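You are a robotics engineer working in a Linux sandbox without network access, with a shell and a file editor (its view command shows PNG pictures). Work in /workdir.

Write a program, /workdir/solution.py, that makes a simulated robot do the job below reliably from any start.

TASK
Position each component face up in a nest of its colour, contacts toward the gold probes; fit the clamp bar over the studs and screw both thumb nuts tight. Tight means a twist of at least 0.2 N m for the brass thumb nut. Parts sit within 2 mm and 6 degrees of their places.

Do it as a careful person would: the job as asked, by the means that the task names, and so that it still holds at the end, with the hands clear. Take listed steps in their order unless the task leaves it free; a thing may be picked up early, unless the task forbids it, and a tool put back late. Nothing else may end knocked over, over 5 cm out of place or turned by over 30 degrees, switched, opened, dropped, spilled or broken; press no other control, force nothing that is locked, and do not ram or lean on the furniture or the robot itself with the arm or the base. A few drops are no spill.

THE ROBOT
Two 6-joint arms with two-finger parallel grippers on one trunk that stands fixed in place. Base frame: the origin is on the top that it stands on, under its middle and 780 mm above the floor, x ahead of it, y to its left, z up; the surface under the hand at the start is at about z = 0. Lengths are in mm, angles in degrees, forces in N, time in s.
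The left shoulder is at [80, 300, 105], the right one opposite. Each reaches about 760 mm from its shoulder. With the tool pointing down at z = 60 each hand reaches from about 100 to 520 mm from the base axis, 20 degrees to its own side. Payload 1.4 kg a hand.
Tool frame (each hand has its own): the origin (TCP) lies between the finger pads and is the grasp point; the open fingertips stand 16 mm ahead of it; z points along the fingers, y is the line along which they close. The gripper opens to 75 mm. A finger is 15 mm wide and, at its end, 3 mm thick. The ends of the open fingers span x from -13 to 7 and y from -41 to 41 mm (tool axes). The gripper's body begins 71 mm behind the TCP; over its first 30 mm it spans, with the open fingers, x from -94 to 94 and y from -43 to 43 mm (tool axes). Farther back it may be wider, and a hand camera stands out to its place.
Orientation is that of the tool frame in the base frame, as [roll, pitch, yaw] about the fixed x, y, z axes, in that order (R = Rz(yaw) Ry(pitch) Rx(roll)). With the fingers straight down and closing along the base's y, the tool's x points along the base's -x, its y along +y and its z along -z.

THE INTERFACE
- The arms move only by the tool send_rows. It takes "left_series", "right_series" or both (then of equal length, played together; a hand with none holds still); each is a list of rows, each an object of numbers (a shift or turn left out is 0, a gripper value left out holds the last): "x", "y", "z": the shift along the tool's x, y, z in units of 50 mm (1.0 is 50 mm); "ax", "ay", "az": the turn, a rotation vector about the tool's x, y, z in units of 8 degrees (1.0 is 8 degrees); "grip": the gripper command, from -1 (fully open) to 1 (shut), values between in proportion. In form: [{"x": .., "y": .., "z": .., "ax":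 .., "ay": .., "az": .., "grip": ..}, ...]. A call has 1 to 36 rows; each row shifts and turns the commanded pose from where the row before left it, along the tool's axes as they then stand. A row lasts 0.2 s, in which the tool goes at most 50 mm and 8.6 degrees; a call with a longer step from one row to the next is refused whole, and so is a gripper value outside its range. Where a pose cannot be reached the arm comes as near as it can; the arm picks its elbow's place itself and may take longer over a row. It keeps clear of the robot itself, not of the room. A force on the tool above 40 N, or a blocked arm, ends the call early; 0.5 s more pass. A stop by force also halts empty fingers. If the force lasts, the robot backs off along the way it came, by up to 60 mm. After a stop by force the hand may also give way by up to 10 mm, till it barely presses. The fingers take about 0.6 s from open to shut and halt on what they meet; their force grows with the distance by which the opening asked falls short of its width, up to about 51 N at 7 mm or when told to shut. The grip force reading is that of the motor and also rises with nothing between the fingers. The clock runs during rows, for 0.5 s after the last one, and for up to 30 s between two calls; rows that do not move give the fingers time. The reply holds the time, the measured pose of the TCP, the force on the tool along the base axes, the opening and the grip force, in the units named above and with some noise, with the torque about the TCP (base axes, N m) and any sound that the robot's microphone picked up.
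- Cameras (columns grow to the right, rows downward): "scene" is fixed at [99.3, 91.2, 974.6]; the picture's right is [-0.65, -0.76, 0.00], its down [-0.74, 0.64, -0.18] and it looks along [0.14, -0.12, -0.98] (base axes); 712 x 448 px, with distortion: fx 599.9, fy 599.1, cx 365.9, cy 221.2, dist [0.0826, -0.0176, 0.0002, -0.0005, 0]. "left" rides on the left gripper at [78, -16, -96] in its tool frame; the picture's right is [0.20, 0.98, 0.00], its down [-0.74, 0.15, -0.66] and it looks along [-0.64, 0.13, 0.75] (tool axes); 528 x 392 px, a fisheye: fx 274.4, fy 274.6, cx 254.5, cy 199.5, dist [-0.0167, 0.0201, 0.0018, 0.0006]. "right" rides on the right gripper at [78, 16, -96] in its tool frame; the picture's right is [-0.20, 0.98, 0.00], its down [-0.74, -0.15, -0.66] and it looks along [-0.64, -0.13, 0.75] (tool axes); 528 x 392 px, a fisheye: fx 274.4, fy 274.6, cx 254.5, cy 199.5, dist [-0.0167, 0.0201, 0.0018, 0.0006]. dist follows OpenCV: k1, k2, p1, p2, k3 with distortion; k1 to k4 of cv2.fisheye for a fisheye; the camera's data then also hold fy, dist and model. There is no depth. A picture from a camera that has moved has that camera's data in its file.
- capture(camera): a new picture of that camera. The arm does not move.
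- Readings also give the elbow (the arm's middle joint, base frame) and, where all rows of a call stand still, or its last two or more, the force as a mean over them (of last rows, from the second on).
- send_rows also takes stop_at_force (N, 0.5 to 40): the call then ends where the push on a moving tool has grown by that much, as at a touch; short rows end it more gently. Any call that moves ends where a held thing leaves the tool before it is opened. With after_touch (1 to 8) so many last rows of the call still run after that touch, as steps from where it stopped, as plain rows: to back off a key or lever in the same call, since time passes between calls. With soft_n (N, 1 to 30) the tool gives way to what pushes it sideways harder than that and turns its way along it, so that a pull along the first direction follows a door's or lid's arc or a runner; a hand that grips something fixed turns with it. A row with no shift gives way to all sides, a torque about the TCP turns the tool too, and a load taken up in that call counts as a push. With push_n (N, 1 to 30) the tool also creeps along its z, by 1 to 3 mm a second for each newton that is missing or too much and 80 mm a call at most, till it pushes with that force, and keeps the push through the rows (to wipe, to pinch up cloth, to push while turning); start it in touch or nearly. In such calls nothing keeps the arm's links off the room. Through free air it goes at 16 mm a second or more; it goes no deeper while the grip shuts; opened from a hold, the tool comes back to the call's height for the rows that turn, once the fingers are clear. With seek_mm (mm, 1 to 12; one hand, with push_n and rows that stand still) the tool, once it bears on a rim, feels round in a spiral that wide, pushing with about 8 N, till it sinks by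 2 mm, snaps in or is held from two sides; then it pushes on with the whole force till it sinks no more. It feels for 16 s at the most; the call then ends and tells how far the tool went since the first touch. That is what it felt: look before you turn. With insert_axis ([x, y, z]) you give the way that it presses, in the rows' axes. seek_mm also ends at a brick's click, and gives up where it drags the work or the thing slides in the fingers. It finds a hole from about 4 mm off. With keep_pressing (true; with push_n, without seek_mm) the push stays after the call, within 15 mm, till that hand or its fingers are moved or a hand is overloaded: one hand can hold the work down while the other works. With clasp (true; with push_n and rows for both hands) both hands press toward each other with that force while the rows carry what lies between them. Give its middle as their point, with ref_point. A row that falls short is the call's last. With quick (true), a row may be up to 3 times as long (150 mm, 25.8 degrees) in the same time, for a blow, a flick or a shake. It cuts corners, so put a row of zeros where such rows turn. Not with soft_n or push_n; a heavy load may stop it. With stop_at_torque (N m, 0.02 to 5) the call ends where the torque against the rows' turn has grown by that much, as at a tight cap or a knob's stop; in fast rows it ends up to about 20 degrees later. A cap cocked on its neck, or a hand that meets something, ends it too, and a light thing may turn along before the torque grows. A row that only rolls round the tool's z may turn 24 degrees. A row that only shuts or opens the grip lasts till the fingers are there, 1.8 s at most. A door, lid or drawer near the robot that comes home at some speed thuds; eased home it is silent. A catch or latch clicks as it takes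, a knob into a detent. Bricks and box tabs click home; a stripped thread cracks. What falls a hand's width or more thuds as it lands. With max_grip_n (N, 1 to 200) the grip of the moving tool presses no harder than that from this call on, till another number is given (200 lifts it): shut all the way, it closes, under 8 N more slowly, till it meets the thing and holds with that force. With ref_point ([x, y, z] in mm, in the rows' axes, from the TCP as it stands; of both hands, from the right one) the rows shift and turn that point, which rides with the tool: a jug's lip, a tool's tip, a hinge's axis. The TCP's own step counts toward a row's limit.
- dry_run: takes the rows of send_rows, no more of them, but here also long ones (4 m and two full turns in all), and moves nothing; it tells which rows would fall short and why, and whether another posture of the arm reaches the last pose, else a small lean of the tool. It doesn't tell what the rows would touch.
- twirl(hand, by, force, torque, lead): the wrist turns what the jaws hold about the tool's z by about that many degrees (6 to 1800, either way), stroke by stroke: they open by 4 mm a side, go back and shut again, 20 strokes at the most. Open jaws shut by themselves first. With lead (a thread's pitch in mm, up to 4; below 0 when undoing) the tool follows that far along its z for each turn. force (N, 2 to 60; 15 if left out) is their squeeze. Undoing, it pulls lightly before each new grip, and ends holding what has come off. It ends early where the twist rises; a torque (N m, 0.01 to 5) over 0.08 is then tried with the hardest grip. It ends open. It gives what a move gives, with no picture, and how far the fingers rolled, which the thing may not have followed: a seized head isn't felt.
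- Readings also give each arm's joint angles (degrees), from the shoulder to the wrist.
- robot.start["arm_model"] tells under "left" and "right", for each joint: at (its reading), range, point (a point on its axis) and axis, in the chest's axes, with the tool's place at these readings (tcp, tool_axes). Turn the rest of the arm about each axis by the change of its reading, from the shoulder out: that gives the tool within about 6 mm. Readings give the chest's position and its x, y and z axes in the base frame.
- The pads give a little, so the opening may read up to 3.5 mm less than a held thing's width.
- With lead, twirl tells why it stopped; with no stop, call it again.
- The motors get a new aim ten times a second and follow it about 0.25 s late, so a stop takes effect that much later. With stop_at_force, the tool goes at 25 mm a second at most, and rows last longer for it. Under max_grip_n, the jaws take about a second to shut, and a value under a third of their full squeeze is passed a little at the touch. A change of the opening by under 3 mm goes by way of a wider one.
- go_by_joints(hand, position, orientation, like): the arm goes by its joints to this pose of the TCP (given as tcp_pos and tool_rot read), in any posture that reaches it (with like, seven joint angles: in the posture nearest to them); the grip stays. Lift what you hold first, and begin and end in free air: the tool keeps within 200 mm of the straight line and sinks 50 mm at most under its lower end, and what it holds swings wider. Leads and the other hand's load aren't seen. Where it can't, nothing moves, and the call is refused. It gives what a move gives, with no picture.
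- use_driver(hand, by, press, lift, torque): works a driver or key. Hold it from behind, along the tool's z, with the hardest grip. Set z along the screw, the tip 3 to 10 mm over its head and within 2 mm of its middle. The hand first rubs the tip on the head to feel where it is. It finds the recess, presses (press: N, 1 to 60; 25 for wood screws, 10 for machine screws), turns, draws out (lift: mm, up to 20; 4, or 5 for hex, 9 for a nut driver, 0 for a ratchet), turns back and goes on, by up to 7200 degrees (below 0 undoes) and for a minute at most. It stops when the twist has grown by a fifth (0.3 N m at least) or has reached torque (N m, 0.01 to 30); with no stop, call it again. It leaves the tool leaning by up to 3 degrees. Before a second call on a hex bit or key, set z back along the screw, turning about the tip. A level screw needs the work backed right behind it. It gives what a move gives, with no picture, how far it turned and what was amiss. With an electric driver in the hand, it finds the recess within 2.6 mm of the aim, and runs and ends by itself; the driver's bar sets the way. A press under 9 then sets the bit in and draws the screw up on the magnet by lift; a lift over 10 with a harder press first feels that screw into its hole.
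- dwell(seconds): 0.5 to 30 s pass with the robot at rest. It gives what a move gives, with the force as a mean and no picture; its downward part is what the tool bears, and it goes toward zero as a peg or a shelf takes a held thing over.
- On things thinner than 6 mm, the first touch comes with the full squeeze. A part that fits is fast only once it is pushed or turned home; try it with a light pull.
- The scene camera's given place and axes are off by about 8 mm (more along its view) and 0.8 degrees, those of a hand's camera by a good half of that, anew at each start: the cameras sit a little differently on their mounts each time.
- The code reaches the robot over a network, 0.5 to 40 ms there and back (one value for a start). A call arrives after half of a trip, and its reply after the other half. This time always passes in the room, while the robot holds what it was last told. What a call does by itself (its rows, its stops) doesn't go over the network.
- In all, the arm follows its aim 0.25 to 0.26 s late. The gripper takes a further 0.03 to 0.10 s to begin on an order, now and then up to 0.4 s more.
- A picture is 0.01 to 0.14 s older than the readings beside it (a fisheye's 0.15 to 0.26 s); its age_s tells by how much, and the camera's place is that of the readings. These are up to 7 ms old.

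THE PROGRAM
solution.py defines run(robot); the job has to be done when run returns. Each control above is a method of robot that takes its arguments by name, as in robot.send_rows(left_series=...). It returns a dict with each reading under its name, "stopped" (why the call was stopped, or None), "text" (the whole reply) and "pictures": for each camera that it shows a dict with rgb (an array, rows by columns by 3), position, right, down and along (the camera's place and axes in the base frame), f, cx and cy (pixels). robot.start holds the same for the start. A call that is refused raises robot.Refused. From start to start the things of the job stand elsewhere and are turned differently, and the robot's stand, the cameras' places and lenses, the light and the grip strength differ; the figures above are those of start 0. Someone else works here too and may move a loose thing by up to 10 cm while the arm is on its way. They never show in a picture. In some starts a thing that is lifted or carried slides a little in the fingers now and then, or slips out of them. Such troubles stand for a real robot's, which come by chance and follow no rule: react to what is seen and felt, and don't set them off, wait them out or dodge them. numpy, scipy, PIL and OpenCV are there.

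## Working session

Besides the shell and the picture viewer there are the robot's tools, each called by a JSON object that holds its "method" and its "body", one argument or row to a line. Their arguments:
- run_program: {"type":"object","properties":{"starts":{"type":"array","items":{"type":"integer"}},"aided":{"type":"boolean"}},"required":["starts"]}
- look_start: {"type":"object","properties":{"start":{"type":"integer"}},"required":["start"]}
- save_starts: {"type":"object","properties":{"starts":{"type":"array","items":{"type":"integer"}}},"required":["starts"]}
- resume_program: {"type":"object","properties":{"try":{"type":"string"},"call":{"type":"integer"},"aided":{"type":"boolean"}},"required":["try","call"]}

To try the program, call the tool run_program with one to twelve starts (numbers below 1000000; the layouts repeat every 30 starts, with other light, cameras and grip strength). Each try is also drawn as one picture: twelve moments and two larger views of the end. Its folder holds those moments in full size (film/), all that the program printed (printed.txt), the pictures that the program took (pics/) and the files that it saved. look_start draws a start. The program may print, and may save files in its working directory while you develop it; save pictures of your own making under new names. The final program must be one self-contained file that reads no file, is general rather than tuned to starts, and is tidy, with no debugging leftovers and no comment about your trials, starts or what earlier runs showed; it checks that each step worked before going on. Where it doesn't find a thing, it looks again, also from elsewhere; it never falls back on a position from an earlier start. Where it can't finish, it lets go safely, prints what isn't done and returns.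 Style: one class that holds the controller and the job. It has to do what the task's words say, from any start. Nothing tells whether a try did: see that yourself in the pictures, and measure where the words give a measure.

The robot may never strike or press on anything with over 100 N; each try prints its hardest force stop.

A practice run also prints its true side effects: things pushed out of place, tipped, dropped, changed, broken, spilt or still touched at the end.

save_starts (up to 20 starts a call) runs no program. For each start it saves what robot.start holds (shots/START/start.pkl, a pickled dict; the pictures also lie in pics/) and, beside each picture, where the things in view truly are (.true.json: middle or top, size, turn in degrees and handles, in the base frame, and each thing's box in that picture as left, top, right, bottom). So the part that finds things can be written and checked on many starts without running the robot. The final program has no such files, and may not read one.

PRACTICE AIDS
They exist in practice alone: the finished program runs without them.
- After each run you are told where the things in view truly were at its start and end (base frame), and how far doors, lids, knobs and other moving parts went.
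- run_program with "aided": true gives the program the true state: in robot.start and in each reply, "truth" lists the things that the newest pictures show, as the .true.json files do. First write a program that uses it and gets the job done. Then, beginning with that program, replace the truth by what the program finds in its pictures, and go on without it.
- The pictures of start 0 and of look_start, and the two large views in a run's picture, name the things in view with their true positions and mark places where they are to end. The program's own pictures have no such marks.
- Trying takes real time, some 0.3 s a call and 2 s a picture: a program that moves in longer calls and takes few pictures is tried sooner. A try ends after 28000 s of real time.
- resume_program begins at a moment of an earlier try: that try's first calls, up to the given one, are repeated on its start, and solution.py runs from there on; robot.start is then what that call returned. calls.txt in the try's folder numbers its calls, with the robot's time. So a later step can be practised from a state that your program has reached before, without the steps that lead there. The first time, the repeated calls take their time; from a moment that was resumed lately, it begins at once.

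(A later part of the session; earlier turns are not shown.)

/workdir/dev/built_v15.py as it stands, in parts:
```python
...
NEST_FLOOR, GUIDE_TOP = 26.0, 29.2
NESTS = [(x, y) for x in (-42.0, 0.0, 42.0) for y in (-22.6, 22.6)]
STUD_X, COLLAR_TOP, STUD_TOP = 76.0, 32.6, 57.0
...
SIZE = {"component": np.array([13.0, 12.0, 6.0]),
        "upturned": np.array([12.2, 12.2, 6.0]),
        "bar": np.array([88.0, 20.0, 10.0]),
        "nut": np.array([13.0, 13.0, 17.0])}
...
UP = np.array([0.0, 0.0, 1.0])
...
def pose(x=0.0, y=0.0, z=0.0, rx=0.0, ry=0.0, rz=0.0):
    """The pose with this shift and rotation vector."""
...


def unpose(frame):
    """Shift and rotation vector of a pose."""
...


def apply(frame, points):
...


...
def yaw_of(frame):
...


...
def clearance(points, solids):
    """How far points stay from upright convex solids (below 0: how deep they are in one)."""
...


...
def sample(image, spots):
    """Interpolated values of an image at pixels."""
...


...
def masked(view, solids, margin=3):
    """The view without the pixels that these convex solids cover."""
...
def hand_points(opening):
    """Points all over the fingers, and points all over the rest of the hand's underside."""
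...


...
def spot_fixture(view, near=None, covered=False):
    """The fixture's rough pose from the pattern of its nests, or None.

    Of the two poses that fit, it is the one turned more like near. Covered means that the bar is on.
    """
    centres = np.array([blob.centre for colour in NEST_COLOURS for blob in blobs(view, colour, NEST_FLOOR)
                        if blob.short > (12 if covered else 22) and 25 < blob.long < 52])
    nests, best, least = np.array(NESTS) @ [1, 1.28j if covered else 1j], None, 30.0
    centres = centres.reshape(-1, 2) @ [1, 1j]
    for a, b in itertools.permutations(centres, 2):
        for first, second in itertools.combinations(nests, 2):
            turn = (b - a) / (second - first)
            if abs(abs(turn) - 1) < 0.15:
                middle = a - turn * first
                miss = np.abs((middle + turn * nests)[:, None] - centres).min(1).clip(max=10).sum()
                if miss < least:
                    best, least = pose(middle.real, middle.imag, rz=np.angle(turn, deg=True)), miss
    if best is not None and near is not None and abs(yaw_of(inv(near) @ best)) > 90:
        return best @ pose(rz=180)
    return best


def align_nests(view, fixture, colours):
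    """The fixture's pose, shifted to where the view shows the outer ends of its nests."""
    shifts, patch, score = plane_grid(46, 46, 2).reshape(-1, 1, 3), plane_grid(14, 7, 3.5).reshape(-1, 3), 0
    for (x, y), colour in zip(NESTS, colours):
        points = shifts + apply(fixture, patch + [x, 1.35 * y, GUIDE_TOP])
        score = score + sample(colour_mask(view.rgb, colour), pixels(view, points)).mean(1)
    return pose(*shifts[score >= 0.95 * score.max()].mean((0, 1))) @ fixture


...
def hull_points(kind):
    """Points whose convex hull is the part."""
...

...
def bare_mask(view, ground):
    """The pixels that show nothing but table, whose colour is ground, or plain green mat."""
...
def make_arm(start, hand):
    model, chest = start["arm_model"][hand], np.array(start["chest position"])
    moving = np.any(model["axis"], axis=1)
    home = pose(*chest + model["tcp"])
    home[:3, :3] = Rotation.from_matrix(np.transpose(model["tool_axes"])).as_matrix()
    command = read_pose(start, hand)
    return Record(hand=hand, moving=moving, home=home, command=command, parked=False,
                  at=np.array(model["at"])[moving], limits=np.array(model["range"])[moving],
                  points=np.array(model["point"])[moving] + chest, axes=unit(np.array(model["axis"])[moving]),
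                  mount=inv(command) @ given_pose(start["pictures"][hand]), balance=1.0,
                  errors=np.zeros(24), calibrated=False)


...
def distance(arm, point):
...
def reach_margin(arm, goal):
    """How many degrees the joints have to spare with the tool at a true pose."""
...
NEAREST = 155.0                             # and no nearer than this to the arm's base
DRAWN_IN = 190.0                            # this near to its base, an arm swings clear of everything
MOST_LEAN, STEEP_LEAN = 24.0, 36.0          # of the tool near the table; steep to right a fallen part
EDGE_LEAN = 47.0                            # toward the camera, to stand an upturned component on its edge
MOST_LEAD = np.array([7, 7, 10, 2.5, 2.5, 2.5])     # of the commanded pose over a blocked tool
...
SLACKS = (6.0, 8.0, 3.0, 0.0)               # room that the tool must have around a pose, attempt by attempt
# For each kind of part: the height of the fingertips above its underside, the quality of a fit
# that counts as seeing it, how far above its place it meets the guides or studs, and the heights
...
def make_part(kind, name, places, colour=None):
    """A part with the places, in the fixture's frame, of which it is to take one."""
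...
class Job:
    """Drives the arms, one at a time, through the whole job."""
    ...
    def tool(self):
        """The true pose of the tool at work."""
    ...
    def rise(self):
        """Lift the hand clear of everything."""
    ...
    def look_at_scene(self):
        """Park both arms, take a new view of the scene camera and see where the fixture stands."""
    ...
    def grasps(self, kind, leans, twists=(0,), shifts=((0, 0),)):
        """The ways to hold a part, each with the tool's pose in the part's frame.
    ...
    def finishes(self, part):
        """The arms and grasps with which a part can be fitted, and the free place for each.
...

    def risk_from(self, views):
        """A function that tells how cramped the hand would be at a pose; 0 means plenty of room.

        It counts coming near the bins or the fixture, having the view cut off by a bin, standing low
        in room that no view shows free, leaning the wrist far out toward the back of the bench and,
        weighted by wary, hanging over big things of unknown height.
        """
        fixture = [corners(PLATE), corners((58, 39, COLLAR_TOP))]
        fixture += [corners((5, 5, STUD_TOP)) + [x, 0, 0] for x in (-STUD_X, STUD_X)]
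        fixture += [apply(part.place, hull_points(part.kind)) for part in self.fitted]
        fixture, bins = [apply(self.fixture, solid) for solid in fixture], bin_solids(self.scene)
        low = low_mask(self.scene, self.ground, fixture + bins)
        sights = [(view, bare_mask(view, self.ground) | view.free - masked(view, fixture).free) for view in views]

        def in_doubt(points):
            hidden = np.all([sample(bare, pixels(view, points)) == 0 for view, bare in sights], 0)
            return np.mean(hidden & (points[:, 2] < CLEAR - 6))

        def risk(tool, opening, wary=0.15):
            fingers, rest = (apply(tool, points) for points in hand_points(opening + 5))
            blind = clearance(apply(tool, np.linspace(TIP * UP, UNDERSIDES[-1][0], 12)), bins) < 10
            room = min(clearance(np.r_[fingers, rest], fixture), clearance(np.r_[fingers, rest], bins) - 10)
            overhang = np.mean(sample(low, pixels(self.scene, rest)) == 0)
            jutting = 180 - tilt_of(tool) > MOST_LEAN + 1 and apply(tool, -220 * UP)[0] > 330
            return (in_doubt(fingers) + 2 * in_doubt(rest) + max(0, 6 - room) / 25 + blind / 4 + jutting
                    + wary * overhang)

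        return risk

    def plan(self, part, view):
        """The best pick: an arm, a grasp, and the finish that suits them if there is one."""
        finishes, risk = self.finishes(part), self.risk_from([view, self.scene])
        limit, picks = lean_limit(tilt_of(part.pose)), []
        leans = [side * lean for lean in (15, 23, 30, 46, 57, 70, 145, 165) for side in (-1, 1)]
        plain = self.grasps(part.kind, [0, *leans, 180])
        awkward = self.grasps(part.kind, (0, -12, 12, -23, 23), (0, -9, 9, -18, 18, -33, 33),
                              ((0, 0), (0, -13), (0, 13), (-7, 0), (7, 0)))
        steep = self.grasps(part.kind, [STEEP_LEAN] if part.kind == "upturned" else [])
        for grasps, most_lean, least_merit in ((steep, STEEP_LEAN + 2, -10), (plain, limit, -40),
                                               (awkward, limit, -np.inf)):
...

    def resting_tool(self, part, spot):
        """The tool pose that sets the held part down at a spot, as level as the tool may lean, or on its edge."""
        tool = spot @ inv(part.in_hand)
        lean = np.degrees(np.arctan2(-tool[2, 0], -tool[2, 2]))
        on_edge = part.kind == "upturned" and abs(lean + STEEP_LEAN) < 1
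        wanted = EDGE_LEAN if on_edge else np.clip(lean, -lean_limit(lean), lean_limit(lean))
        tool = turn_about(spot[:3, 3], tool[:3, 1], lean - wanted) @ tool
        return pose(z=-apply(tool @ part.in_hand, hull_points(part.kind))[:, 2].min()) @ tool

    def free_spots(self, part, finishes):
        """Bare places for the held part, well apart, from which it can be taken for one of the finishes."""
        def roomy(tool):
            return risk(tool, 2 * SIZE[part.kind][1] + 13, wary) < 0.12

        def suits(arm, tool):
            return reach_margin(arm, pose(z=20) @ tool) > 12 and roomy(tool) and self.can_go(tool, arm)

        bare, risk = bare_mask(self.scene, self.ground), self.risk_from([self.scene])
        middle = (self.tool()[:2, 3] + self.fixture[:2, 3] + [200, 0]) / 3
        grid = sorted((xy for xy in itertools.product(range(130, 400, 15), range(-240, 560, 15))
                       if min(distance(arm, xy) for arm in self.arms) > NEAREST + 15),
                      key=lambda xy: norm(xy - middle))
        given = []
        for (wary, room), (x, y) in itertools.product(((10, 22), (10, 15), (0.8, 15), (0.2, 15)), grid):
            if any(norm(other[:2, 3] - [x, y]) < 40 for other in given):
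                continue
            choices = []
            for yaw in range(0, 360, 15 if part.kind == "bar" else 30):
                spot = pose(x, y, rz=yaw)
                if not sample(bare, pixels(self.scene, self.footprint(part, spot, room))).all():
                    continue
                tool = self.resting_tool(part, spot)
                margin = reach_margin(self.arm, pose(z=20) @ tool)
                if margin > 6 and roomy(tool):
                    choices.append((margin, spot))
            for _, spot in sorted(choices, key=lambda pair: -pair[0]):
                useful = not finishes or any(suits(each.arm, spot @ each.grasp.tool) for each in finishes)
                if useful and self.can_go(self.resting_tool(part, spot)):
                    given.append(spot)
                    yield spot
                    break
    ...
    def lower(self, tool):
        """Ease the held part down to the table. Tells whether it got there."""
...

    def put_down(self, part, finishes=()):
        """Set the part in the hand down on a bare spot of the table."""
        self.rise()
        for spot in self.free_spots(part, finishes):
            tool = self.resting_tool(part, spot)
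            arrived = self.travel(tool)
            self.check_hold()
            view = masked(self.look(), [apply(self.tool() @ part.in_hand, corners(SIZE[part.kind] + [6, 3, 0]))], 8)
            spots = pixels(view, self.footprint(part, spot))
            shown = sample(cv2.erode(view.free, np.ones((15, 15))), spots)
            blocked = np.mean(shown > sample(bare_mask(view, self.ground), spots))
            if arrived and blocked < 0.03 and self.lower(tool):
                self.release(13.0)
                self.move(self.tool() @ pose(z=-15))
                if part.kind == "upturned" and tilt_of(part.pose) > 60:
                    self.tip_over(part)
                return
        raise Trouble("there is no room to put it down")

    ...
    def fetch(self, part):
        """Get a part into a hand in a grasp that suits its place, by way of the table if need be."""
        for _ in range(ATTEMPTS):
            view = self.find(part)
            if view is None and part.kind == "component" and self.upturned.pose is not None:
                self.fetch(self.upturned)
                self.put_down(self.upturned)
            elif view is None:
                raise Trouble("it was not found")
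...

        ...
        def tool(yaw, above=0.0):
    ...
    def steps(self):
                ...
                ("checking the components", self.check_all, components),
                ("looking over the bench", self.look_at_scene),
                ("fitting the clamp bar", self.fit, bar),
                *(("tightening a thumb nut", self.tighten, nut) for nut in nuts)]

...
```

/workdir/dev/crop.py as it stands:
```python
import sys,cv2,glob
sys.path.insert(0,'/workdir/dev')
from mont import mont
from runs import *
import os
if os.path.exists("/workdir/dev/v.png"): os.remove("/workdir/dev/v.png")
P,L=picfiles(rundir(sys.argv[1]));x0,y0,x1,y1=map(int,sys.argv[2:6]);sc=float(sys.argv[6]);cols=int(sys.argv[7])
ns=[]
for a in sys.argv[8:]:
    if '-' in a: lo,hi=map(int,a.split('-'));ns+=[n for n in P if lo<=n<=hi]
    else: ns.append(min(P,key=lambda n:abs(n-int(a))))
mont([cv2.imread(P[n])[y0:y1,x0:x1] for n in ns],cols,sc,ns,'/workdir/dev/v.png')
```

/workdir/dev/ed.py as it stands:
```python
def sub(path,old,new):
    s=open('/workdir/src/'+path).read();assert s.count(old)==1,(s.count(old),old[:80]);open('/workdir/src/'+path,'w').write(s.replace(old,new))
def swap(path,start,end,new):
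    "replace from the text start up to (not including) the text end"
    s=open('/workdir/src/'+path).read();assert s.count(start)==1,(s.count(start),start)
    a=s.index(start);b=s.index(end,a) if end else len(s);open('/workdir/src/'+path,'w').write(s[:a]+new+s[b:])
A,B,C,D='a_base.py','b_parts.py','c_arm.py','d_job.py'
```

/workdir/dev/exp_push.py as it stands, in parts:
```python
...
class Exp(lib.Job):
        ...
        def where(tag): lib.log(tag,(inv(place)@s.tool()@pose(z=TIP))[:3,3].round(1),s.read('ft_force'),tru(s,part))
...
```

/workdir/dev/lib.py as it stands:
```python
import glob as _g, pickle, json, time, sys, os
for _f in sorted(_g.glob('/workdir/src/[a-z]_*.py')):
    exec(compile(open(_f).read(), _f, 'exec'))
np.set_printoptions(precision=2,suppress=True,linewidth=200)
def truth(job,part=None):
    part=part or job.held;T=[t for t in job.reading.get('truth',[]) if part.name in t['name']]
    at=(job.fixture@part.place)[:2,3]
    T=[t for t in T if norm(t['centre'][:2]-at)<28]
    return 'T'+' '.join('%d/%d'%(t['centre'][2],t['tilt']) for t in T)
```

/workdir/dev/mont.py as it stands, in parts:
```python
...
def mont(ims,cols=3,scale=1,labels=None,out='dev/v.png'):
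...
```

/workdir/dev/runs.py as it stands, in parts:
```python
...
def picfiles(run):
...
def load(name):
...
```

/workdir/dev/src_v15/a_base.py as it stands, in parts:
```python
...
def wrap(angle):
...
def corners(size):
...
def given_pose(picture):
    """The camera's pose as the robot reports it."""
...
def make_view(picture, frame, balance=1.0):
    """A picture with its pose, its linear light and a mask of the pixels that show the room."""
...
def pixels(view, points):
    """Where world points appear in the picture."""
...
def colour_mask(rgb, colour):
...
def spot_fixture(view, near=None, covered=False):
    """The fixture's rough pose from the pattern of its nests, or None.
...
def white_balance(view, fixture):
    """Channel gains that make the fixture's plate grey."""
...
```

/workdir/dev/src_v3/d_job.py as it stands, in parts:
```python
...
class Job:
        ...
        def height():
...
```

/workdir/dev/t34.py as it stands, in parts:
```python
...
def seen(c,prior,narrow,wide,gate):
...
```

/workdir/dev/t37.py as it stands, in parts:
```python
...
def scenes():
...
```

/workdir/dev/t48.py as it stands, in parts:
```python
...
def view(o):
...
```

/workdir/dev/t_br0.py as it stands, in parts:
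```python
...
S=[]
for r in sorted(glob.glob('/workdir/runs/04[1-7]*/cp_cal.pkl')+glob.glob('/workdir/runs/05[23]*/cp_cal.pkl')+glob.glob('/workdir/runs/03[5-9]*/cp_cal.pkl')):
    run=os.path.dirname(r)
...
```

View /workdir/dev/v.png

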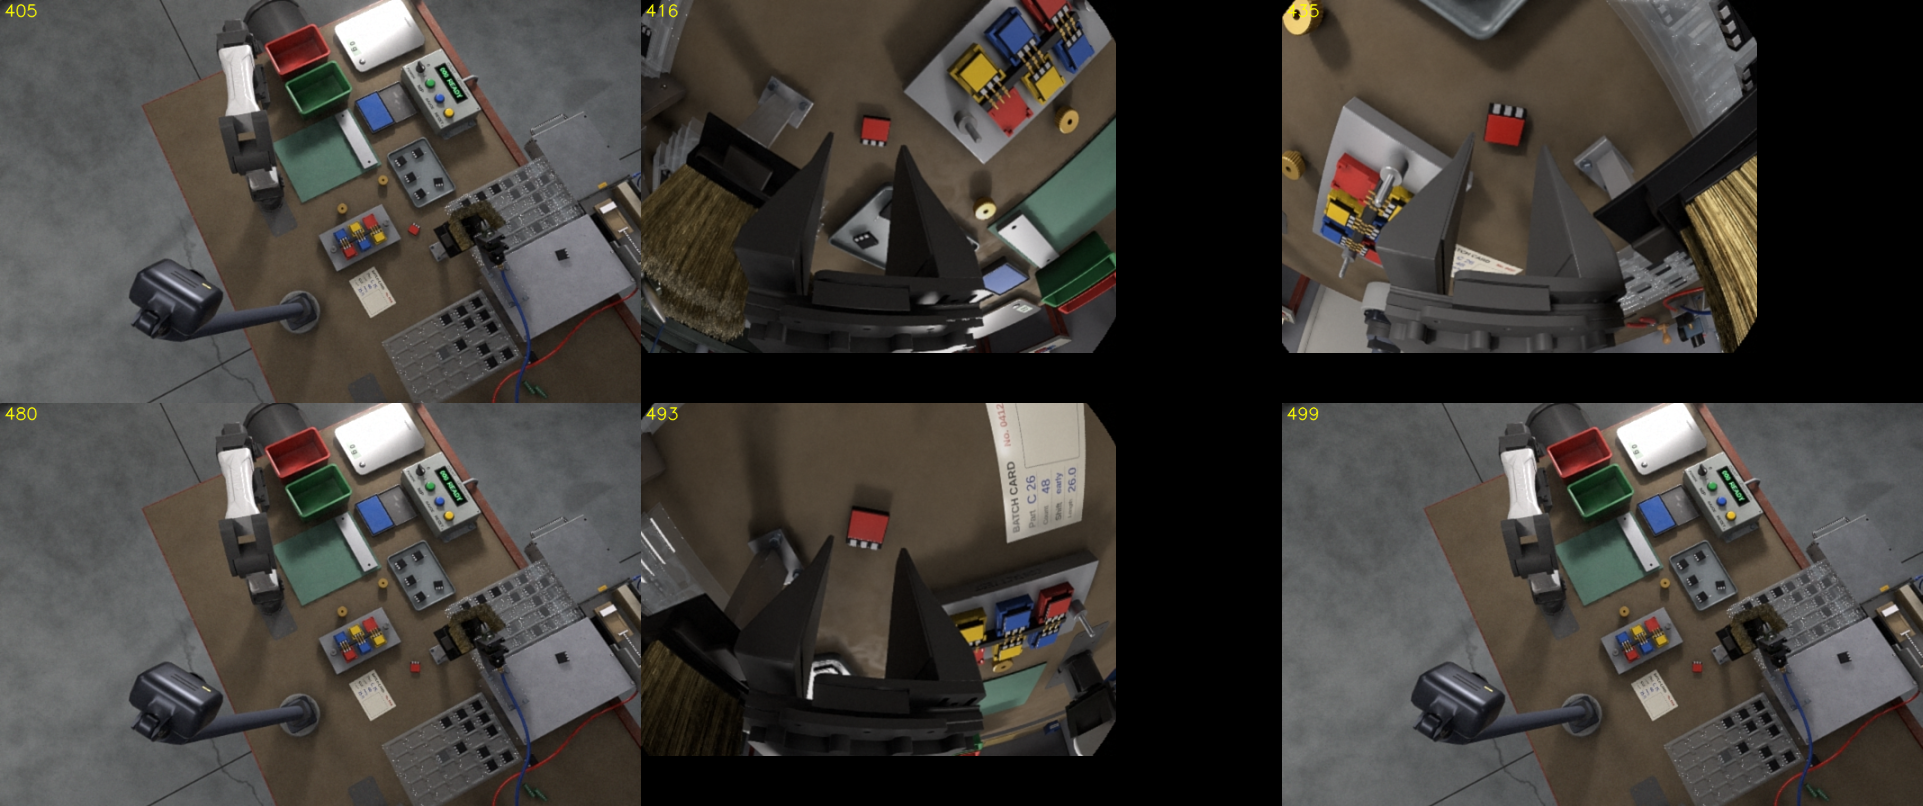

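```bash
cd /workdir/dev && python3 - <<'EOF'
import pickle,collections
L=pickle.load(open('/workdir/runs/053_start93/log.pkl','rb'));seen={}
for m,k,r in L['calls']:
    if isinstance(r,dict):
        for t in r.get('truth') or []:
            seen.setdefault(t['name'],t)
for k,t in seen.items():
    if 'component' not in k: print(k,t.get('centre'),t.get('size'))
S=pickle.load(open('/tmp/scenes.pkl','rb'))
c=collections.defaultdict(list)
for s in S:
    g=[tuple(t['centre'][:2]) for t in s['truth'] if t['name']=='clamp bar'];c[g[0] if g else None].append(s['name'][9:])
for k,v in c.items(): print(k,v)
EOF
```

```text
test fixture [220.0, 100.0, 28.0] [184.0, 104.0, 57.0]
clamp bar [340.0, 348.0, 9.0] [176.0, 40.0, 10.0]
brass thumb nut [216.0, 189.0, 9.0] [26.0, 26.0, 17.0]
air hose [389.0, -333.0, 82.0] None
upper front blister tray [287.0, -241.0, 26.0] [180.0, 280.0, 17.0]
blister tray [287.0, -241.0, 9.0] [180.0, 280.0, 17.0]
hex key [175.0, -440.0, 3.0] [95.0, 36.0, 5.0]
parts mat [250.0, 348.0, 2.0] [190.0, 240.0, 4.0]
good bin [310.0, 510.0, 30.0] [100.0, 150.0, 60.0]
reject bin [310.0, 640.0, 30.0] [100.0, 150.0, 60.0]
batch card [185.0, -35.0, 0.0] [105.0, 74.0, 0.0]
first near bristle tuft [414.0, -6.0, 115.0] None
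first near bristle tips [414.0, -6.0, 147.0] None
first left bristle tuft [433.0, 19.0, 116.0] None
pliers [167.0, -631.0, 8.0] [173.0, 40.0, 16.0]
pressure knob [300.0, -630.0, 112.0] None
ink pad [460.0, 395.0, 8.0] [110.0, 144.0, 16.0]
parts scale tare button [464.0, 545.0, 19.0] None
parts tray [450.0, 185.0, 6.0] [170.0, 120.0, 12.0]
wire lead [442.0, 231.0, 4.0] [1.0, 7.0, 1.0]
second near bristle tuft [414.0, -38.0, 115.0] None
second near bristle tips [414.0, -38.0, 147.0] None
first left bristle tips [433.0, 19.0, 148.0] None
wire offcut [435.0, 3.0, 82.0] [1.0, 14.0, 1.0]
offcut pan [445.0, -15.0, 83.0] [73.0, 123.0, 10.0]
(340.0, 348.0) ['33', '63', '93']
(340.0, 148.0) ['37', '30', '30', '21', '23', '51', '53', '60', '67', '68', '69', '81', '83', '81', '90', '97', '98']
(390.0, 298.0) ['42', '49', '72', '79']
(390.0, 198.0) ['64', '31', '94', '31', '94', '20', '41', '61', '50', '71', '75', '80', '91']
(390.0, 348.0) ['35', '35', '62', '52', '62', '65', '82', '92', '95']
(390.0, 248.0) ['36', '36', '46', '66', '76', '78', '76', '96']
(340.0, 398.0) ['40', '40', '40', '70']
(340.0, 248.0) ['24', '54', '84']
(390.0, 398.0) ['43', '44', '73', '74']
(388.0, 169.0) ['47', '77']
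```

```bash
cd /workdir/dev && cat > t_br1.py <<'EOF'
from lib import *
from mont import mont
S=pickle.load(open('/tmp/scenes.pkl','rb'));ims=[];lab=[]
def mat(s):
    b=[t['centre'][:2] for t in s['truth'] if t['name']=='clamp bar'][0]
    return np.array([300,198.]) if b[0]==388 else np.array(b)-[90,0]
def scene(s):
    v=make_view(s['pic'],given_pose(s['pic']));f=spot_fixture(v);return make_view(s['pic'],v.pose,white_balance(v,f)),f
if __name__=='__main__':
  for s in S[::5]:
    v,f=scene(s);m=mat(s)
    c=pixels(v,np.r_[m+[190,-363],130]).astype(int);im=s['pic']['rgb'][...,::-1].copy();o=im.copy()
    o[colour_mask(v.rgb,'brass')>0]=(255,0,255)
    for z in (83,160):
        cv2.polylines(o,[pixels(v,corners((36,61,0))[[0,2,6,4]]+np.r_[m+[195,-363],z]).round().astype(np.int32)],True,(0,255,0),1)
    for x in (im,o):
        x=cv2.copyMakeBorder(x,100,100,100,100,0);ims.append(x[c[1]+30:c[1]+170,c[0]+30:c[0]+170]);lab.append(s['name'][9:])
  mont(ims,8,1.7,lab,'/workdir/dev/v.png')
EOF
python3 t_br1.py
```

```text
(no output)
```

View /workdir/dev/v.png

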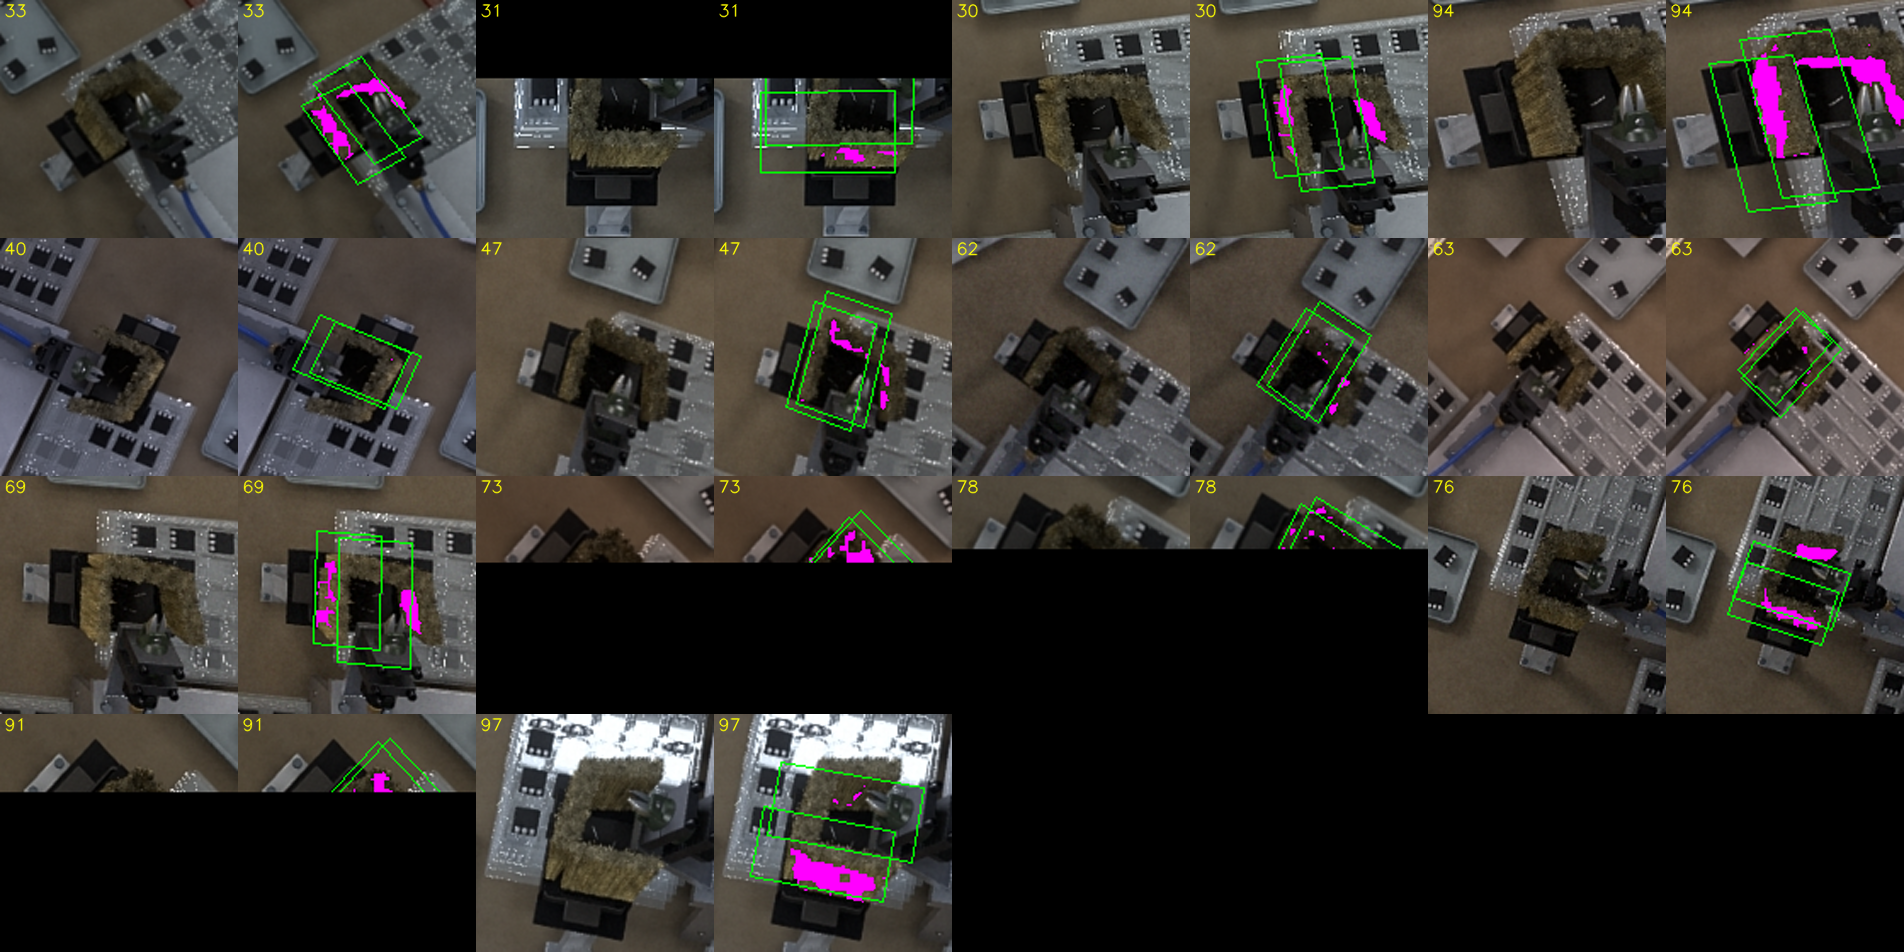

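```bash
cd /workdir/dev && cat > e3.py <<'EOF'
from ed import *
sub(D,'''DRAWN_IN = 190.0                            # this near to its base, an arm swings clear of everything
''','''DRAWN_IN = 190.0                            # this near to its base, an arm swings clear of everything
BACK = 330.0                                # farther ahead than this lies the back of the bench, with its machines
''')
sub(D,'''    def risk_from(self, views):
        """A function that tells how cramped the hand would be at a pose; 0 means plenty of room.

        It counts coming near the bins or the fixture, having the view cut off by a bin, standing low
        in room that no view shows free, leaning the wrist far out toward the back of the bench and,
        weighted by wary, hanging over big things of unknown height.
        """''','''    def risk_from(self, views, targets=()):
        """A function that tells how cramped the hand would be at a pose; 0 means plenty of room.

        It counts coming near the bins or the fixture, having the view cut off by a bin, standing low
        in room that no view shows free, leaning the wrist far out toward the back of the bench and,
        weighted by wary, hanging over big things of unknown height that lie farther ahead than beyond.
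        """''')
sub(D,'''        sights = [(view, bare_mask(view, self.ground) | view.free - masked(view, fixture).free) for view in views]
''','''        known = fixture + [apply(part.pose, hull_points(part.kind)) for part in targets]
        sights = [(view, bare_mask(view, self.ground) | view.free - masked(view, known).free) for view in views]
''')
sub(D,'''        def risk(tool, opening, wary=0.15):''','''        def risk(tool, opening, wary=0.15, beyond=0.0):''')
sub(D,'''            overhang = np.mean(sample(low, pixels(self.scene, rest)) == 0)
''','''            overhang = np.mean((sample(low, pixels(self.scene, rest)) == 0) & (rest[:, 0] > beyond))
''')
sub(D,'''apply(tool, -220 * UP)[0] > 330''','''apply(tool, -220 * UP)[0] > BACK''')
sub(D,'''self.risk_from([view, self.scene])''','''self.risk_from([view, self.scene], [part])''')
sub(D,'''    def resting_tool(self, part, spot):''','''    def ground_for(self, part, view):
        """The pixels that show ground to put a part on. The bar may lie across the mat's edge."""
        width = 9 if part.kind == "bar" else 1
        return cv2.morphologyEx(bare_mask(view, self.ground), cv2.MORPH_CLOSE, np.ones((width, width)))

    def resting_tool(self, part, spot):''')
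sub(D,'''            return risk(tool, 2 * SIZE[part.kind][1] + 13, wary) < 0.12
''','''            return risk(tool, 2 * SIZE[part.kind][1] + 13, wary, beyond) < most
''')
sub(D,'''        bare, risk = bare_mask(self.scene, self.ground), self.risk_from([self.scene])
''','''        bare, risk = self.ground_for(part, self.scene), self.risk_from([self.scene])
''')
sub(D,'''        for (wary, room), (x, y) in itertools.product(((10, 22), (10, 15), (0.8, 15), (0.2, 15)), grid):
''','''        for (room, wary, beyond, most), (x, y) in itertools.product(SPOT_DEMANDS, grid):
            self.tier = room, wary, beyond, most  # dev
''')
sub(D,'''# For each kind of part: the height of the fingertips''','''# What a spot to put a part down on must offer, from the best to the least: bare ground around the
# part, and the terms wary and beyond under which the hand's risk there stays below a limit.
SPOT_DEMANDS = ((22, 10, 0, 0.12), (15, 10, 0, 0.12), (15, 10, BACK, 0.12), (15, 10, BACK + 25, 0.25),
                (13, 0.4, BACK + 25, 0.25))
# For each kind of part: the height of the fingertips''')
swap(D,'''    def put_down(self, part, finishes=()):''','''            tool = self.resting_tool(part, spot)
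            arrived''','''    def put_down(self, part, finishes=()):
        """Set the part in the hand down where it suits the finishes, else on any bare spot, else where it was."""
        self.rise()
        origin = pose(*part.pose[:2, 3], rz=yaw_of(part.pose))
        useful = self.free_spots(part, finishes) if finishes else []
        for spot in itertools.chain(useful, self.free_spots(part, []), [origin]):
            log("  spot", unpose(spot), self.tier, spot is origin)  # dev
''')
sub(D,'''sample(bare_mask(view, self.ground), spots))
''','''sample(self.ground_for(part, view), spots))
''')
sub(D,'''            if arrived and blocked < 0.03 and self.lower(tool):
''','''            if arrived and (blocked < 0.03 or spot is origin) and self.lower(tool):
                self.misses += [tool] * (spot is origin)
''')
sub(D,'''        """Get a part into a hand in a grasp that suits its place, by way of the table if need be."""
''','''        """Get a part into a hand in a grasp that suits its place, by way of the table if need be."""
        self.look_at_scene()
''')
sub(D,'''                ("looking over the bench", self.look_at_scene),
''','')
swap(A,'''    nests, best, least = np.array(NESTS)''','''def align_nests(''','''    nests, centres = np.array(NESTS) @ [1, 1.28j if covered else 1j], centres.reshape(-1, 2) @ [1, 1j]
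    patterns = [a + (nests - first) * (b - a) / (second - first) for a, b in itertools.permutations(centres, 2)
                for first, second in itertools.combinations(nests, 2) if 0.85 < abs((b - a) / (second - first)) < 1.15]
    if not patterns:
        return None
    misses = min((np.abs(each[:, None] - centres).clip(max=10) for each in patterns),
                 key=lambda each: each.min(1).sum())
    if misses.min(1).sum() >= 30:
        return None
    nests, centres = (points[rows] for points, rows in zip((nests, centres), np.nonzero(misses < 10)))
    turn = np.exp(1j * np.angle(np.vdot(nests - nests.mean(), centres)))
    middle = centres.mean() - turn * nests.mean()
    found = pose(middle.real, middle.imag, rz=np.angle(turn, deg=True))
    return found @ pose(rz=180 * (near is not None and abs(yaw_of(inv(near) @ found)) > 90))


''')
EOF
python3 e3.py; cat > t_spot2.py <<'EOF'
import sys,lib
from lib import *
import importlib.util
lib.log=lambda *a,**k:None
from t_br1 import S,mat
def job(M,s,gone):
    j=M.Job(Record(start={**s['start'],'pictures':pickle.load(open('/workdir/shots/0/start.pkl','rb'))['pictures']},capture=lambda camera:{'pictures':{'scene':pic}}))
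    pic=dict(s['pic']);v=make_view(pic,given_pose(pic));f=spot_fixture(v)
    off=f[:2,3]-[t['centre'][:2] for t in s['truth'] if t['name']=='test fixture'][0]
    comps=[t for t in s['truth'] if t['name'] in('red component','blue component','yellow component')]
    m=1-masked(v,[corners((21,21,6))+np.r_[t['centre'][:2]+off,0] for t in comps[:gone]],2).free;m[:5]=m[-5:]=0;m[:,:5]=m[:,-5:]=0
    pic['rgb']=cv2.inpaint(pic['rgb'],m,3,cv2.INPAINT_TELEA)
    for a in j.arms:a.parked=True
    j.look_at_scene()
    j.can_go=lambda tool,arm=None:distance(arm or j.arm,tool[:3,3])>178 and norm(apply(tool,hand_points(40)[1])[:,:2],axis=1).min()>62
    return j,off,comps
def tower(s,off,tool):
    m=mat(s)+off
    return clearance(apply(tool,hand_points(40)[1]),[corners((60,52,165))+np.r_[m+[190,-372],0]])
if __name__=='__main__':
  M=lib
  if sys.argv[1]!='new':
    sp=importlib.util.spec_from_file_location('old',sys.argv[1]);M=importlib.util.module_from_spec(sp);sp.loader.exec_module(M)
  done=set()
  for s in S[::-1]:
    k=int(s['name'][9:])%30
    if k in done: continue
    done.add(k);out=[];t0=time.time()
    for kind,gone in (('bar',6),('component',0),('component',5)):
        j,off,comps=job(M,s,gone)
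        t=[t for t in s['truth'] if t['name']=='clamp bar'][0] if kind=='bar' else comps[-1]
        for side in ((1,) if kind=='bar' else (1,-1)):
            part=M.make_part(kind,kind,[pose(z=COLLAR_TOP)] if kind=='bar' else [pose(0,22.6*side,NEST_FLOOR,rz=90*side)])
            part.pose=pose(*t['centre'][:2]+off,2,rz=90)
            j.scene=masked(j.scene,[apply(part.pose,corners(SIZE[kind]+[6,6,0]))])
            fin=j.finishes(part)
            gs=[g for g in j.grasps(kind,[0]) if kind=='bar' and g.yaw==0 or kind!='bar' and g.yaw!=270 and not any(f.arm is j.arm and f.grasp.yaw==g.yaw for f in fin)]
            for g in gs:
                part.in_hand=inv(g.tool);j.held=part;j.tool=lambda:part.pose@g.tool
                spot=next(j.free_spots(part,fin),None)
                if spot is None: out.append('%s%d/%d:NONE'%(kind[0],gone,g.yaw));continue
                c=min(tower(s,off,j.resting_tool(part,spot)),max(tower(s,off,spot@f.grasp.tool) for f in fin if reach_margin(f.arm,pose(z=20)@spot@f.grasp.tool)>12))
                tier=lib.SPOT_DEMANDS.index(j.tier) if M is lib else 0
                if kind=='bar' or tier>2 or c<25: out.append('%s%d/%d:t%d(%d,%d)%s'%(kind[0],gone,g.yaw,tier,*spot[:2,3],'TOWER%d'%c if c<25 else ''))
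    print(k,round(time.time()-t0),' '.join(out),flush=True)
EOF
export OMP_NUM_THREADS=1 OPENBLAS_NUM_THREADS=1; (timeout 560 python3 t_spot2.py new > /tmp/sp_new.txt 2>&1 &) ; timeout 560 python3 t_spot2.py built_v15.py > /tmp/sp_old.txt 2>&1; sleep 5; cat /tmp/sp_old.txt; echo; cat /tmp/sp_new.txt
```

```text
8 82 b6/0:NONE
7 40 b6/0:NONE
6 34 b6/0:t0(370,0)TOWER8
5 8 b6/0:t0(145,105)
3 66 b6/0:NONE c0/0:t0(280,-30)TOWER9 c0/90:t0(265,-30)TOWER17 c0/90:t0(265,-30)TOWER17 c5/0:t0(280,-30)TOWER9 c5/90:t0(265,-30)TOWER17 c5/90:t0(265,-30)TOWER17
2 54 b6/0:t0(145,-60)
1 8 b6/0:t0(130,75)
0 32 b6/0:NONE c0/90:t0(280,-150)TOWER10 c0/90:t0(280,-150)TOWER10
22 97 b6/0:t0(370,120)
21 12 b6/0:t0(175,-75)
20 11 b6/0:t0(355,-45)TOWER22
16 25 b6/0:NONE
24 58 b6/0:NONE c0/90:t0(265,-90)TOWER16 c0/180:t0(280,-75)TOWER16 c0/0:t0(280,-75)TOWER16 c0/90:t0(280,-90)TOWER20 c5/90:t0(265,-90)TOWER16 c5/180:t0(280,-75)TOWER16 c5/0:t0(280,-75)TOWER16 c5/90:t0(280,-90)TOWER20

8 67 b6/0:t0(250,30)
7 28 b6/0:t0(175,45)
6 23 b6/0:t0(205,150)
5 15 b6/0:t1(250,375)
3 70 b6/0:t0(235,330) c0/0:t3(280,-30)TOWER9 c0/90:t3(265,-30)TOWER17 c0/90:t3(265,-30)TOWER17 c5/90:t3(265,-30)TOWER17 c5/90:t3(265,-30)TOWER17
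2 57 b6/0:t0(145,-45)
1 4 b6/0:t0(265,90)
0 17 b6/0:t0(175,60) c0/90:t0(280,-150)TOWER10 c0/90:t0(280,-150)TOWER10
22 99 b6/0:t0(370,135)
21 14 b6/0:t0(160,30)
20 13 b6/0:t0(175,105)
16 11 b6/0:t0(235,150)
24 46 b6/0:t0(295,-105)TOWER23 c0/90:t1(265,-90)TOWER16 c0/180:t1(280,-75)TOWER16 c0/0:t1(280,-75)TOWER16 c0/90:t0(280,-90)TOWER20 c5/90:t1(265,-90)TOWER16 c5/180:t1(280,-75)TOWER16 c5/0:t1(280,-75)TOWER16 c5/90:t0(280,-90)TOWER20
```

```bash
cd /workdir/dev && export OMP_NUM_THREADS=1 OPENBLAS_NUM_THREADS=1; sed -i 's/  done=set()/  done=set(map(int,sys.argv[2:]))/' t_spot2.py; (timeout 570 python3 t_spot2.py new 8 7 6 5 3 2 1 0 22 21 20 16 24 > /tmp/sp_new.txt 2>&1 &); cat > t_sf.py <<'EOF'
from lib import *
import runs,glob,os,built_v15 as O
R=[]
for r in sorted(glob.glob('/workdir/runs/04[67]*/cp_cal.pkl')+glob.glob('/workdir/runs/05[23]*/cp_cal.pkl')):
    run=os.path.dirname(r);P,L=runs.picfiles(run);first={}
    for n,f in P.items():
        if 'scene' not in f: continue
        rep=L['calls'][n-1][2];p=rep['pictures']['scene'];p['rgb']=cv2.imread(f)[...,::-1].copy();v=make_view(p,given_pose(p))
        T=rep['truth'];fx=[t for t in T if t['name']=='test fixture'][0]
        cov=any(t['name']=='clamp bar' and norm(np.subtract(t['centre'],fx['centre']))<15 for t in T)
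        k=sum('component' in t['name'] and norm(np.subtract(t['centre'],fx['centre']))<55 for t in T)
        row=[]
        for nm,F in (('o',O.spot_fixture),('n',spot_fixture)):
            s=F(v,first.get(nm),cov);first.setdefault(nm,s)
            if s is None: row+=[99,99];continue
            turn=[fx[q] for q in fx if 'turn' in q or 'yaw' in q][0]
            row+=[norm((s-first[nm])[:2,3]),abs(wrap(2*(yaw_of(s)-turn))/2)]
        R.append([7 if cov else k]+row)
R=np.array(R)
for k in range(8):
    x=R[R[:,0]==k][:,1:]
    if len(x): print(k,len(x),'none',(x==99).sum(0)[::2],'median',np.median(x,0),'max',np.where(x==99,0,x).max(0))
EOF
timeout 500 python3 t_sf.py; sleep 240; cat /tmp/sp_new.txt
```

```text
0 53 none [0 0] median [0.   0.66 0.   0.45] max [0.33 1.89 0.27 1.88]
1 5 none [0 0] median [0.53 0.13 0.15 0.19] max [0.8  1.68 0.78 1.25]
2 13 none [0 0] median [0.62 0.77 0.75 0.75] max [2.34 2.21 1.75 1.72]
3 7 none [0 0] median [0.25 0.99 0.65 0.62] max [8.19 1.87 9.28 1.61]
4 32 none [0 0] median [1.51 2.29 0.36 1.4 ] max [2.56 4.39 1.6  3.91]
5 12 none [1 1] median [1.86 1.85 0.57 0.58] max [3.35 3.02 3.25 1.95]
6 45 none [2 2] median [0.64 2.37 0.67 0.62] max [3.61 4.66 2.11 1.94]
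7 55 none [6 6] median [1.1  1.13 1.09 0.5 ] max [9.17 2.07 9.33 1.44]
23 104 b6/0:t0(160,105) c0/90:t4(160,90) c0/90:t4(160,90) c5/90:t3(265,165) c5/90:t3(265,165)
19 36 b6/0:t0(355,15) c0/0:t0(340,45)TOWER9 c0/180:t0(325,30)TOWER15 c5/0:t0(340,45)TOWER9 c5/180:t0(325,30)TOWER15
18 14 b6/0:t0(175,150)
17 7 b6/0:t0(250,105)
15 18 b6/0:t0(175,45)
14 38 b6/0:t2(220,450)
```

```bash
cd /workdir && W=200 dev/lg 053_start91 30 135 "cand\|check\|fixture\|SYNC\|bins\|plan \|settle\|cal "; echo; W=200 dev/lg 053_start81 105 170 "cand\|check\|SYNC\|bins\|plan \|settle\|in hand\|wide\|JIG"; python3 dev/crop.py 053_start91 140 60 400 290 1.8 4 47 55 85 93; cat /tmp/sp_new.txt | tail -n +7
```

```text
[32 39] mount [ 86.12 -20.34 -98.92 -34.65 -27.8   74.59] 0.8923076923076924
[32 39] errors left 8 [-0.49 -5.56 -0.18  0.02 -0.06  0.06 -0.61  0.3   0.46 -0.73  0.49  1.74  0.    0.02  0.06 -0.01  0.46 -0.01 -0.29 -0.06 -0.43 -0.    0.06 -0.01] [1.18 0.85 1.6  0.28 0.22 0.2 ]
[32 39] CHECKPOINT cal
[35 48]   lookout [318.8  100.51   2.77] left
[38 48]   chosen ('l', 180, 0, 0, 0, 0, 29, 0.11, (24, 0.22), 18, 28)
[42 53]   pick 1 [317.6  102.99   0.38   0.37   0.41  90.11] 0.99
[45 56]   pick 1 [317.36 102.39   0.56   0.76   0.66  89.86] 0.98
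[48 58]   pick 1 [316.48 101.64   0.59   0.32   0.83  89.6 ] 0.99
[51 62]   width 23.2 23.6
[55 67]    in hand [-4.1   1.41  4.52  1.09 -2.74  1.83] 0.0 0.0 23.2
[55 67] TROUBLE seating a red component it has shifted in the fingers
[56 67]   spot [175.  30.   0.   0.   0. 120.]
[59 72]   blocked 0.0
[60 74]   lower [ 0.68 -1.95 11.69] [0.3, 0.0, 0.2]
[61 76]   lower [-0.62  1.02  0.7 ] [-0.5, -0.9, 2.7]
[68 86] scene [ 231.33  -67.12    0.     -0.     -0.   -140.51]
[68 86] FIT red component
[72 92]   lookout [174.36  30.93   0.69] left
[75 92]   chosen ('l', 180, 0, 0, 0, 0, 30, 0.0, (24, 0.0), 18, 45)
[79 96]   pick 1 [176.37  31.12  -1.12  -0.64   0.54 120.47] 1.0
[82 99]   pick 1 [175.99  30.73  -1.24  -0.23   0.08 120.62] 0.99
[85 101]   pick 1 [175.2   30.9   -0.6   -0.07   1.43 120.28] 0.98
[88 105]   width 23.2 23.8
[93 110]    in hand [-2.74  1.64  6.46  0.35 -3.36  1.97] 0.0 0.0 23.2
[93 110] TROUBLE seating a red component it has shifted in the fingers
[94 110]   spot [130. 105.   0.   0.   0.  60.]
[97 120]   blocked 0.0
[98 122]   lower [ 0.19 -0.1  12.1 ] [-0.1, 1.1, -1.0]
[99 123]   lower [ 0.08 -0.61  1.48] [-0.1, -0.3, 5.3]
[105 133] scene [ 231.41  -67.22    0.     -0.     -0.   -140.36]
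[105 133] FIT red component
[109 140]   lookout [130.07 104.31   1.48] left
[112 140]   chosen ('l', 180, 0, 0, 0, 0, 32, 0.0, (71, 0.0), 18, 45)
[116 144]   pick 1 [130.62 103.08  -0.22   0.1    1.25  59.96] 0.99
[119 147]   pick 1 [129.98 103.07  -0.37   0.06   1.81  60.15] 0.98
[122 149]   pick 1 [129.93 102.99   0.05  -0.42   1.79  60.12] 0.99
[127 154]   width 23.2 22.7
[131 160]    in hand [ 4.67  1.27  4.88  2.48 -3.52 -1.96] 0.0 0.98 23.2
[131 160]   AIM 0
[135 166]    in hand [ 1.72  0.41  1.75  0.83 -2.09 -0.57] 0.979 0.979 23.2
[135 166]     felt [3.55 1.84 4.49] [0.9, -2.4, 5.3] T33/1
[135 166]     held [-0.41  0.18  1.29]

[105 134]    fixture [ 0.96 -0.99 -1.09  0.2  -0.24  0.19] 0.99 219
[105 134]     at [-2.83  0.45  4.18] [0.3, 0.2, 6.5] T30/5
[105 134]   AIM 0
[109 138]    fixture [ 0.45 -1.3  -0.66  0.19 -0.06  0.1 ] 0.98 217
[109 138]     felt [3.36 4.35 5.47] [0.2, 0.2, 7.3] T32/8
[109 138]     held [1.61 0.42 3.46]
[112 140]    fixture [ 1.16 -1.08  0.4  -0.03 -0.02 -0.09] 1.0 223
[115 142]    fixture [ 0.57 -1.47  0.26  0.   -0.01  0.06] 0.98 219
[120 147]    fixture [ 0.52 -1.08 -0.2  -0.01  0.07 -0.02] 0.99 214
[120 147]     at [0.1  0.42 2.24] [2.1, -0.4, 5.0] T31/7
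[123 152]    fixture [ 0.17 -1.75 -0.6   0.11 -0.1   0.28] 0.99 218
[123 152]     at [-0.54 -0.13  2.12] [-1.4, -0.4, 3.9] T31/7
[126 156]    fixture [ 0.7  -1.12 -0.47  0.11 -0.11  0.12] 0.99 217
[126 156]     at [-1.39 -0.12  2.06] [-0.6, 0.0, 2.7] T31/6
[126 156]   AIM 0.8
[130 160]    fixture [ 0.54 -1.37 -0.66  0.13 -0.09  0.1 ] 0.96 212
[130 160]     felt [3.4  4.22 3.06] [0.6, 0.7, 4.3] T32/7
[130 160]     held [1.63 0.43 3.32]
[133 162]    fixture [ 1.61 -0.85  0.33  0.06 -0.06 -0.09] 0.99 218
[136 164]    fixture [ 1.02 -0.74  0.07  0.02 -0.01 -0.12] 0.99 220
[141 169]    fixture [ 0.37 -1.18 -0.53  0.03  0.04 -0.  ] 0.99 214
[141 169]     at [ 1.57 -0.06  2.41] [-0.4, 1.4, 5.9] T31/7
[144 174]    fixture [ 0.3  -1.76 -0.74  0.09 -0.07  0.18] 0.97 213
[144 174]     at [-0.28  0.39  2.25] [-1.9, -1.1, 4.2] T31/7
[147 178]    fixture [ 0.53 -1.64 -0.66  0.18 -0.12  0.2 ] 0.99 216
[147 178]     at [-1.16 -0.    2.07] [0.9, -0.8, 6.1] T30/6
[147 178]   AIM -0.8
[151 182]    fixture [ 0.33 -1.45 -0.63  0.08 -0.07  0.12] 0.97 215
[151 182]     felt [4.05 4.64 3.28] [-0.7, -0.6, 2.5] T32/7
[151 182]     held [1.41 0.33 3.4 ]
[154 184]    fixture [ 0.96 -1.4   0.37 -0.02 -0.01  0.  ] 0.99 217
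[157 187]    fixture [ 0.97 -1.07  0.06 -0.01 -0.04 -0.06] 0.99 211
[162 191]    fixture [ 0.74 -1.   -0.62  0.06 -0.04 -0.1 ] 0.98 217
[162 191]     at [-0.84 -0.17  2.05] [1.0, -0.8, 5.5] T31/7
[165 196]    fixture [ 0.27 -1.44 -0.38  0.01 -0.02  0.08] 0.99 217
[165 196]     at [-1.31  0.02  1.74] [0.7, 0.1, 6.0] T30/5
[168 201]    fixture [ 0.1  -1.62 -0.48  0.13 -0.06  0.18] 0.99 215
[168 201]     at [-1.41  0.18  1.63] [0.7, -0.7, 4.6] T30/5
[168 201] TROUBLE seating a red component it does not go into its place
[170 202]   spot [ 175. -135.    0.    0.    0.  150.]
```

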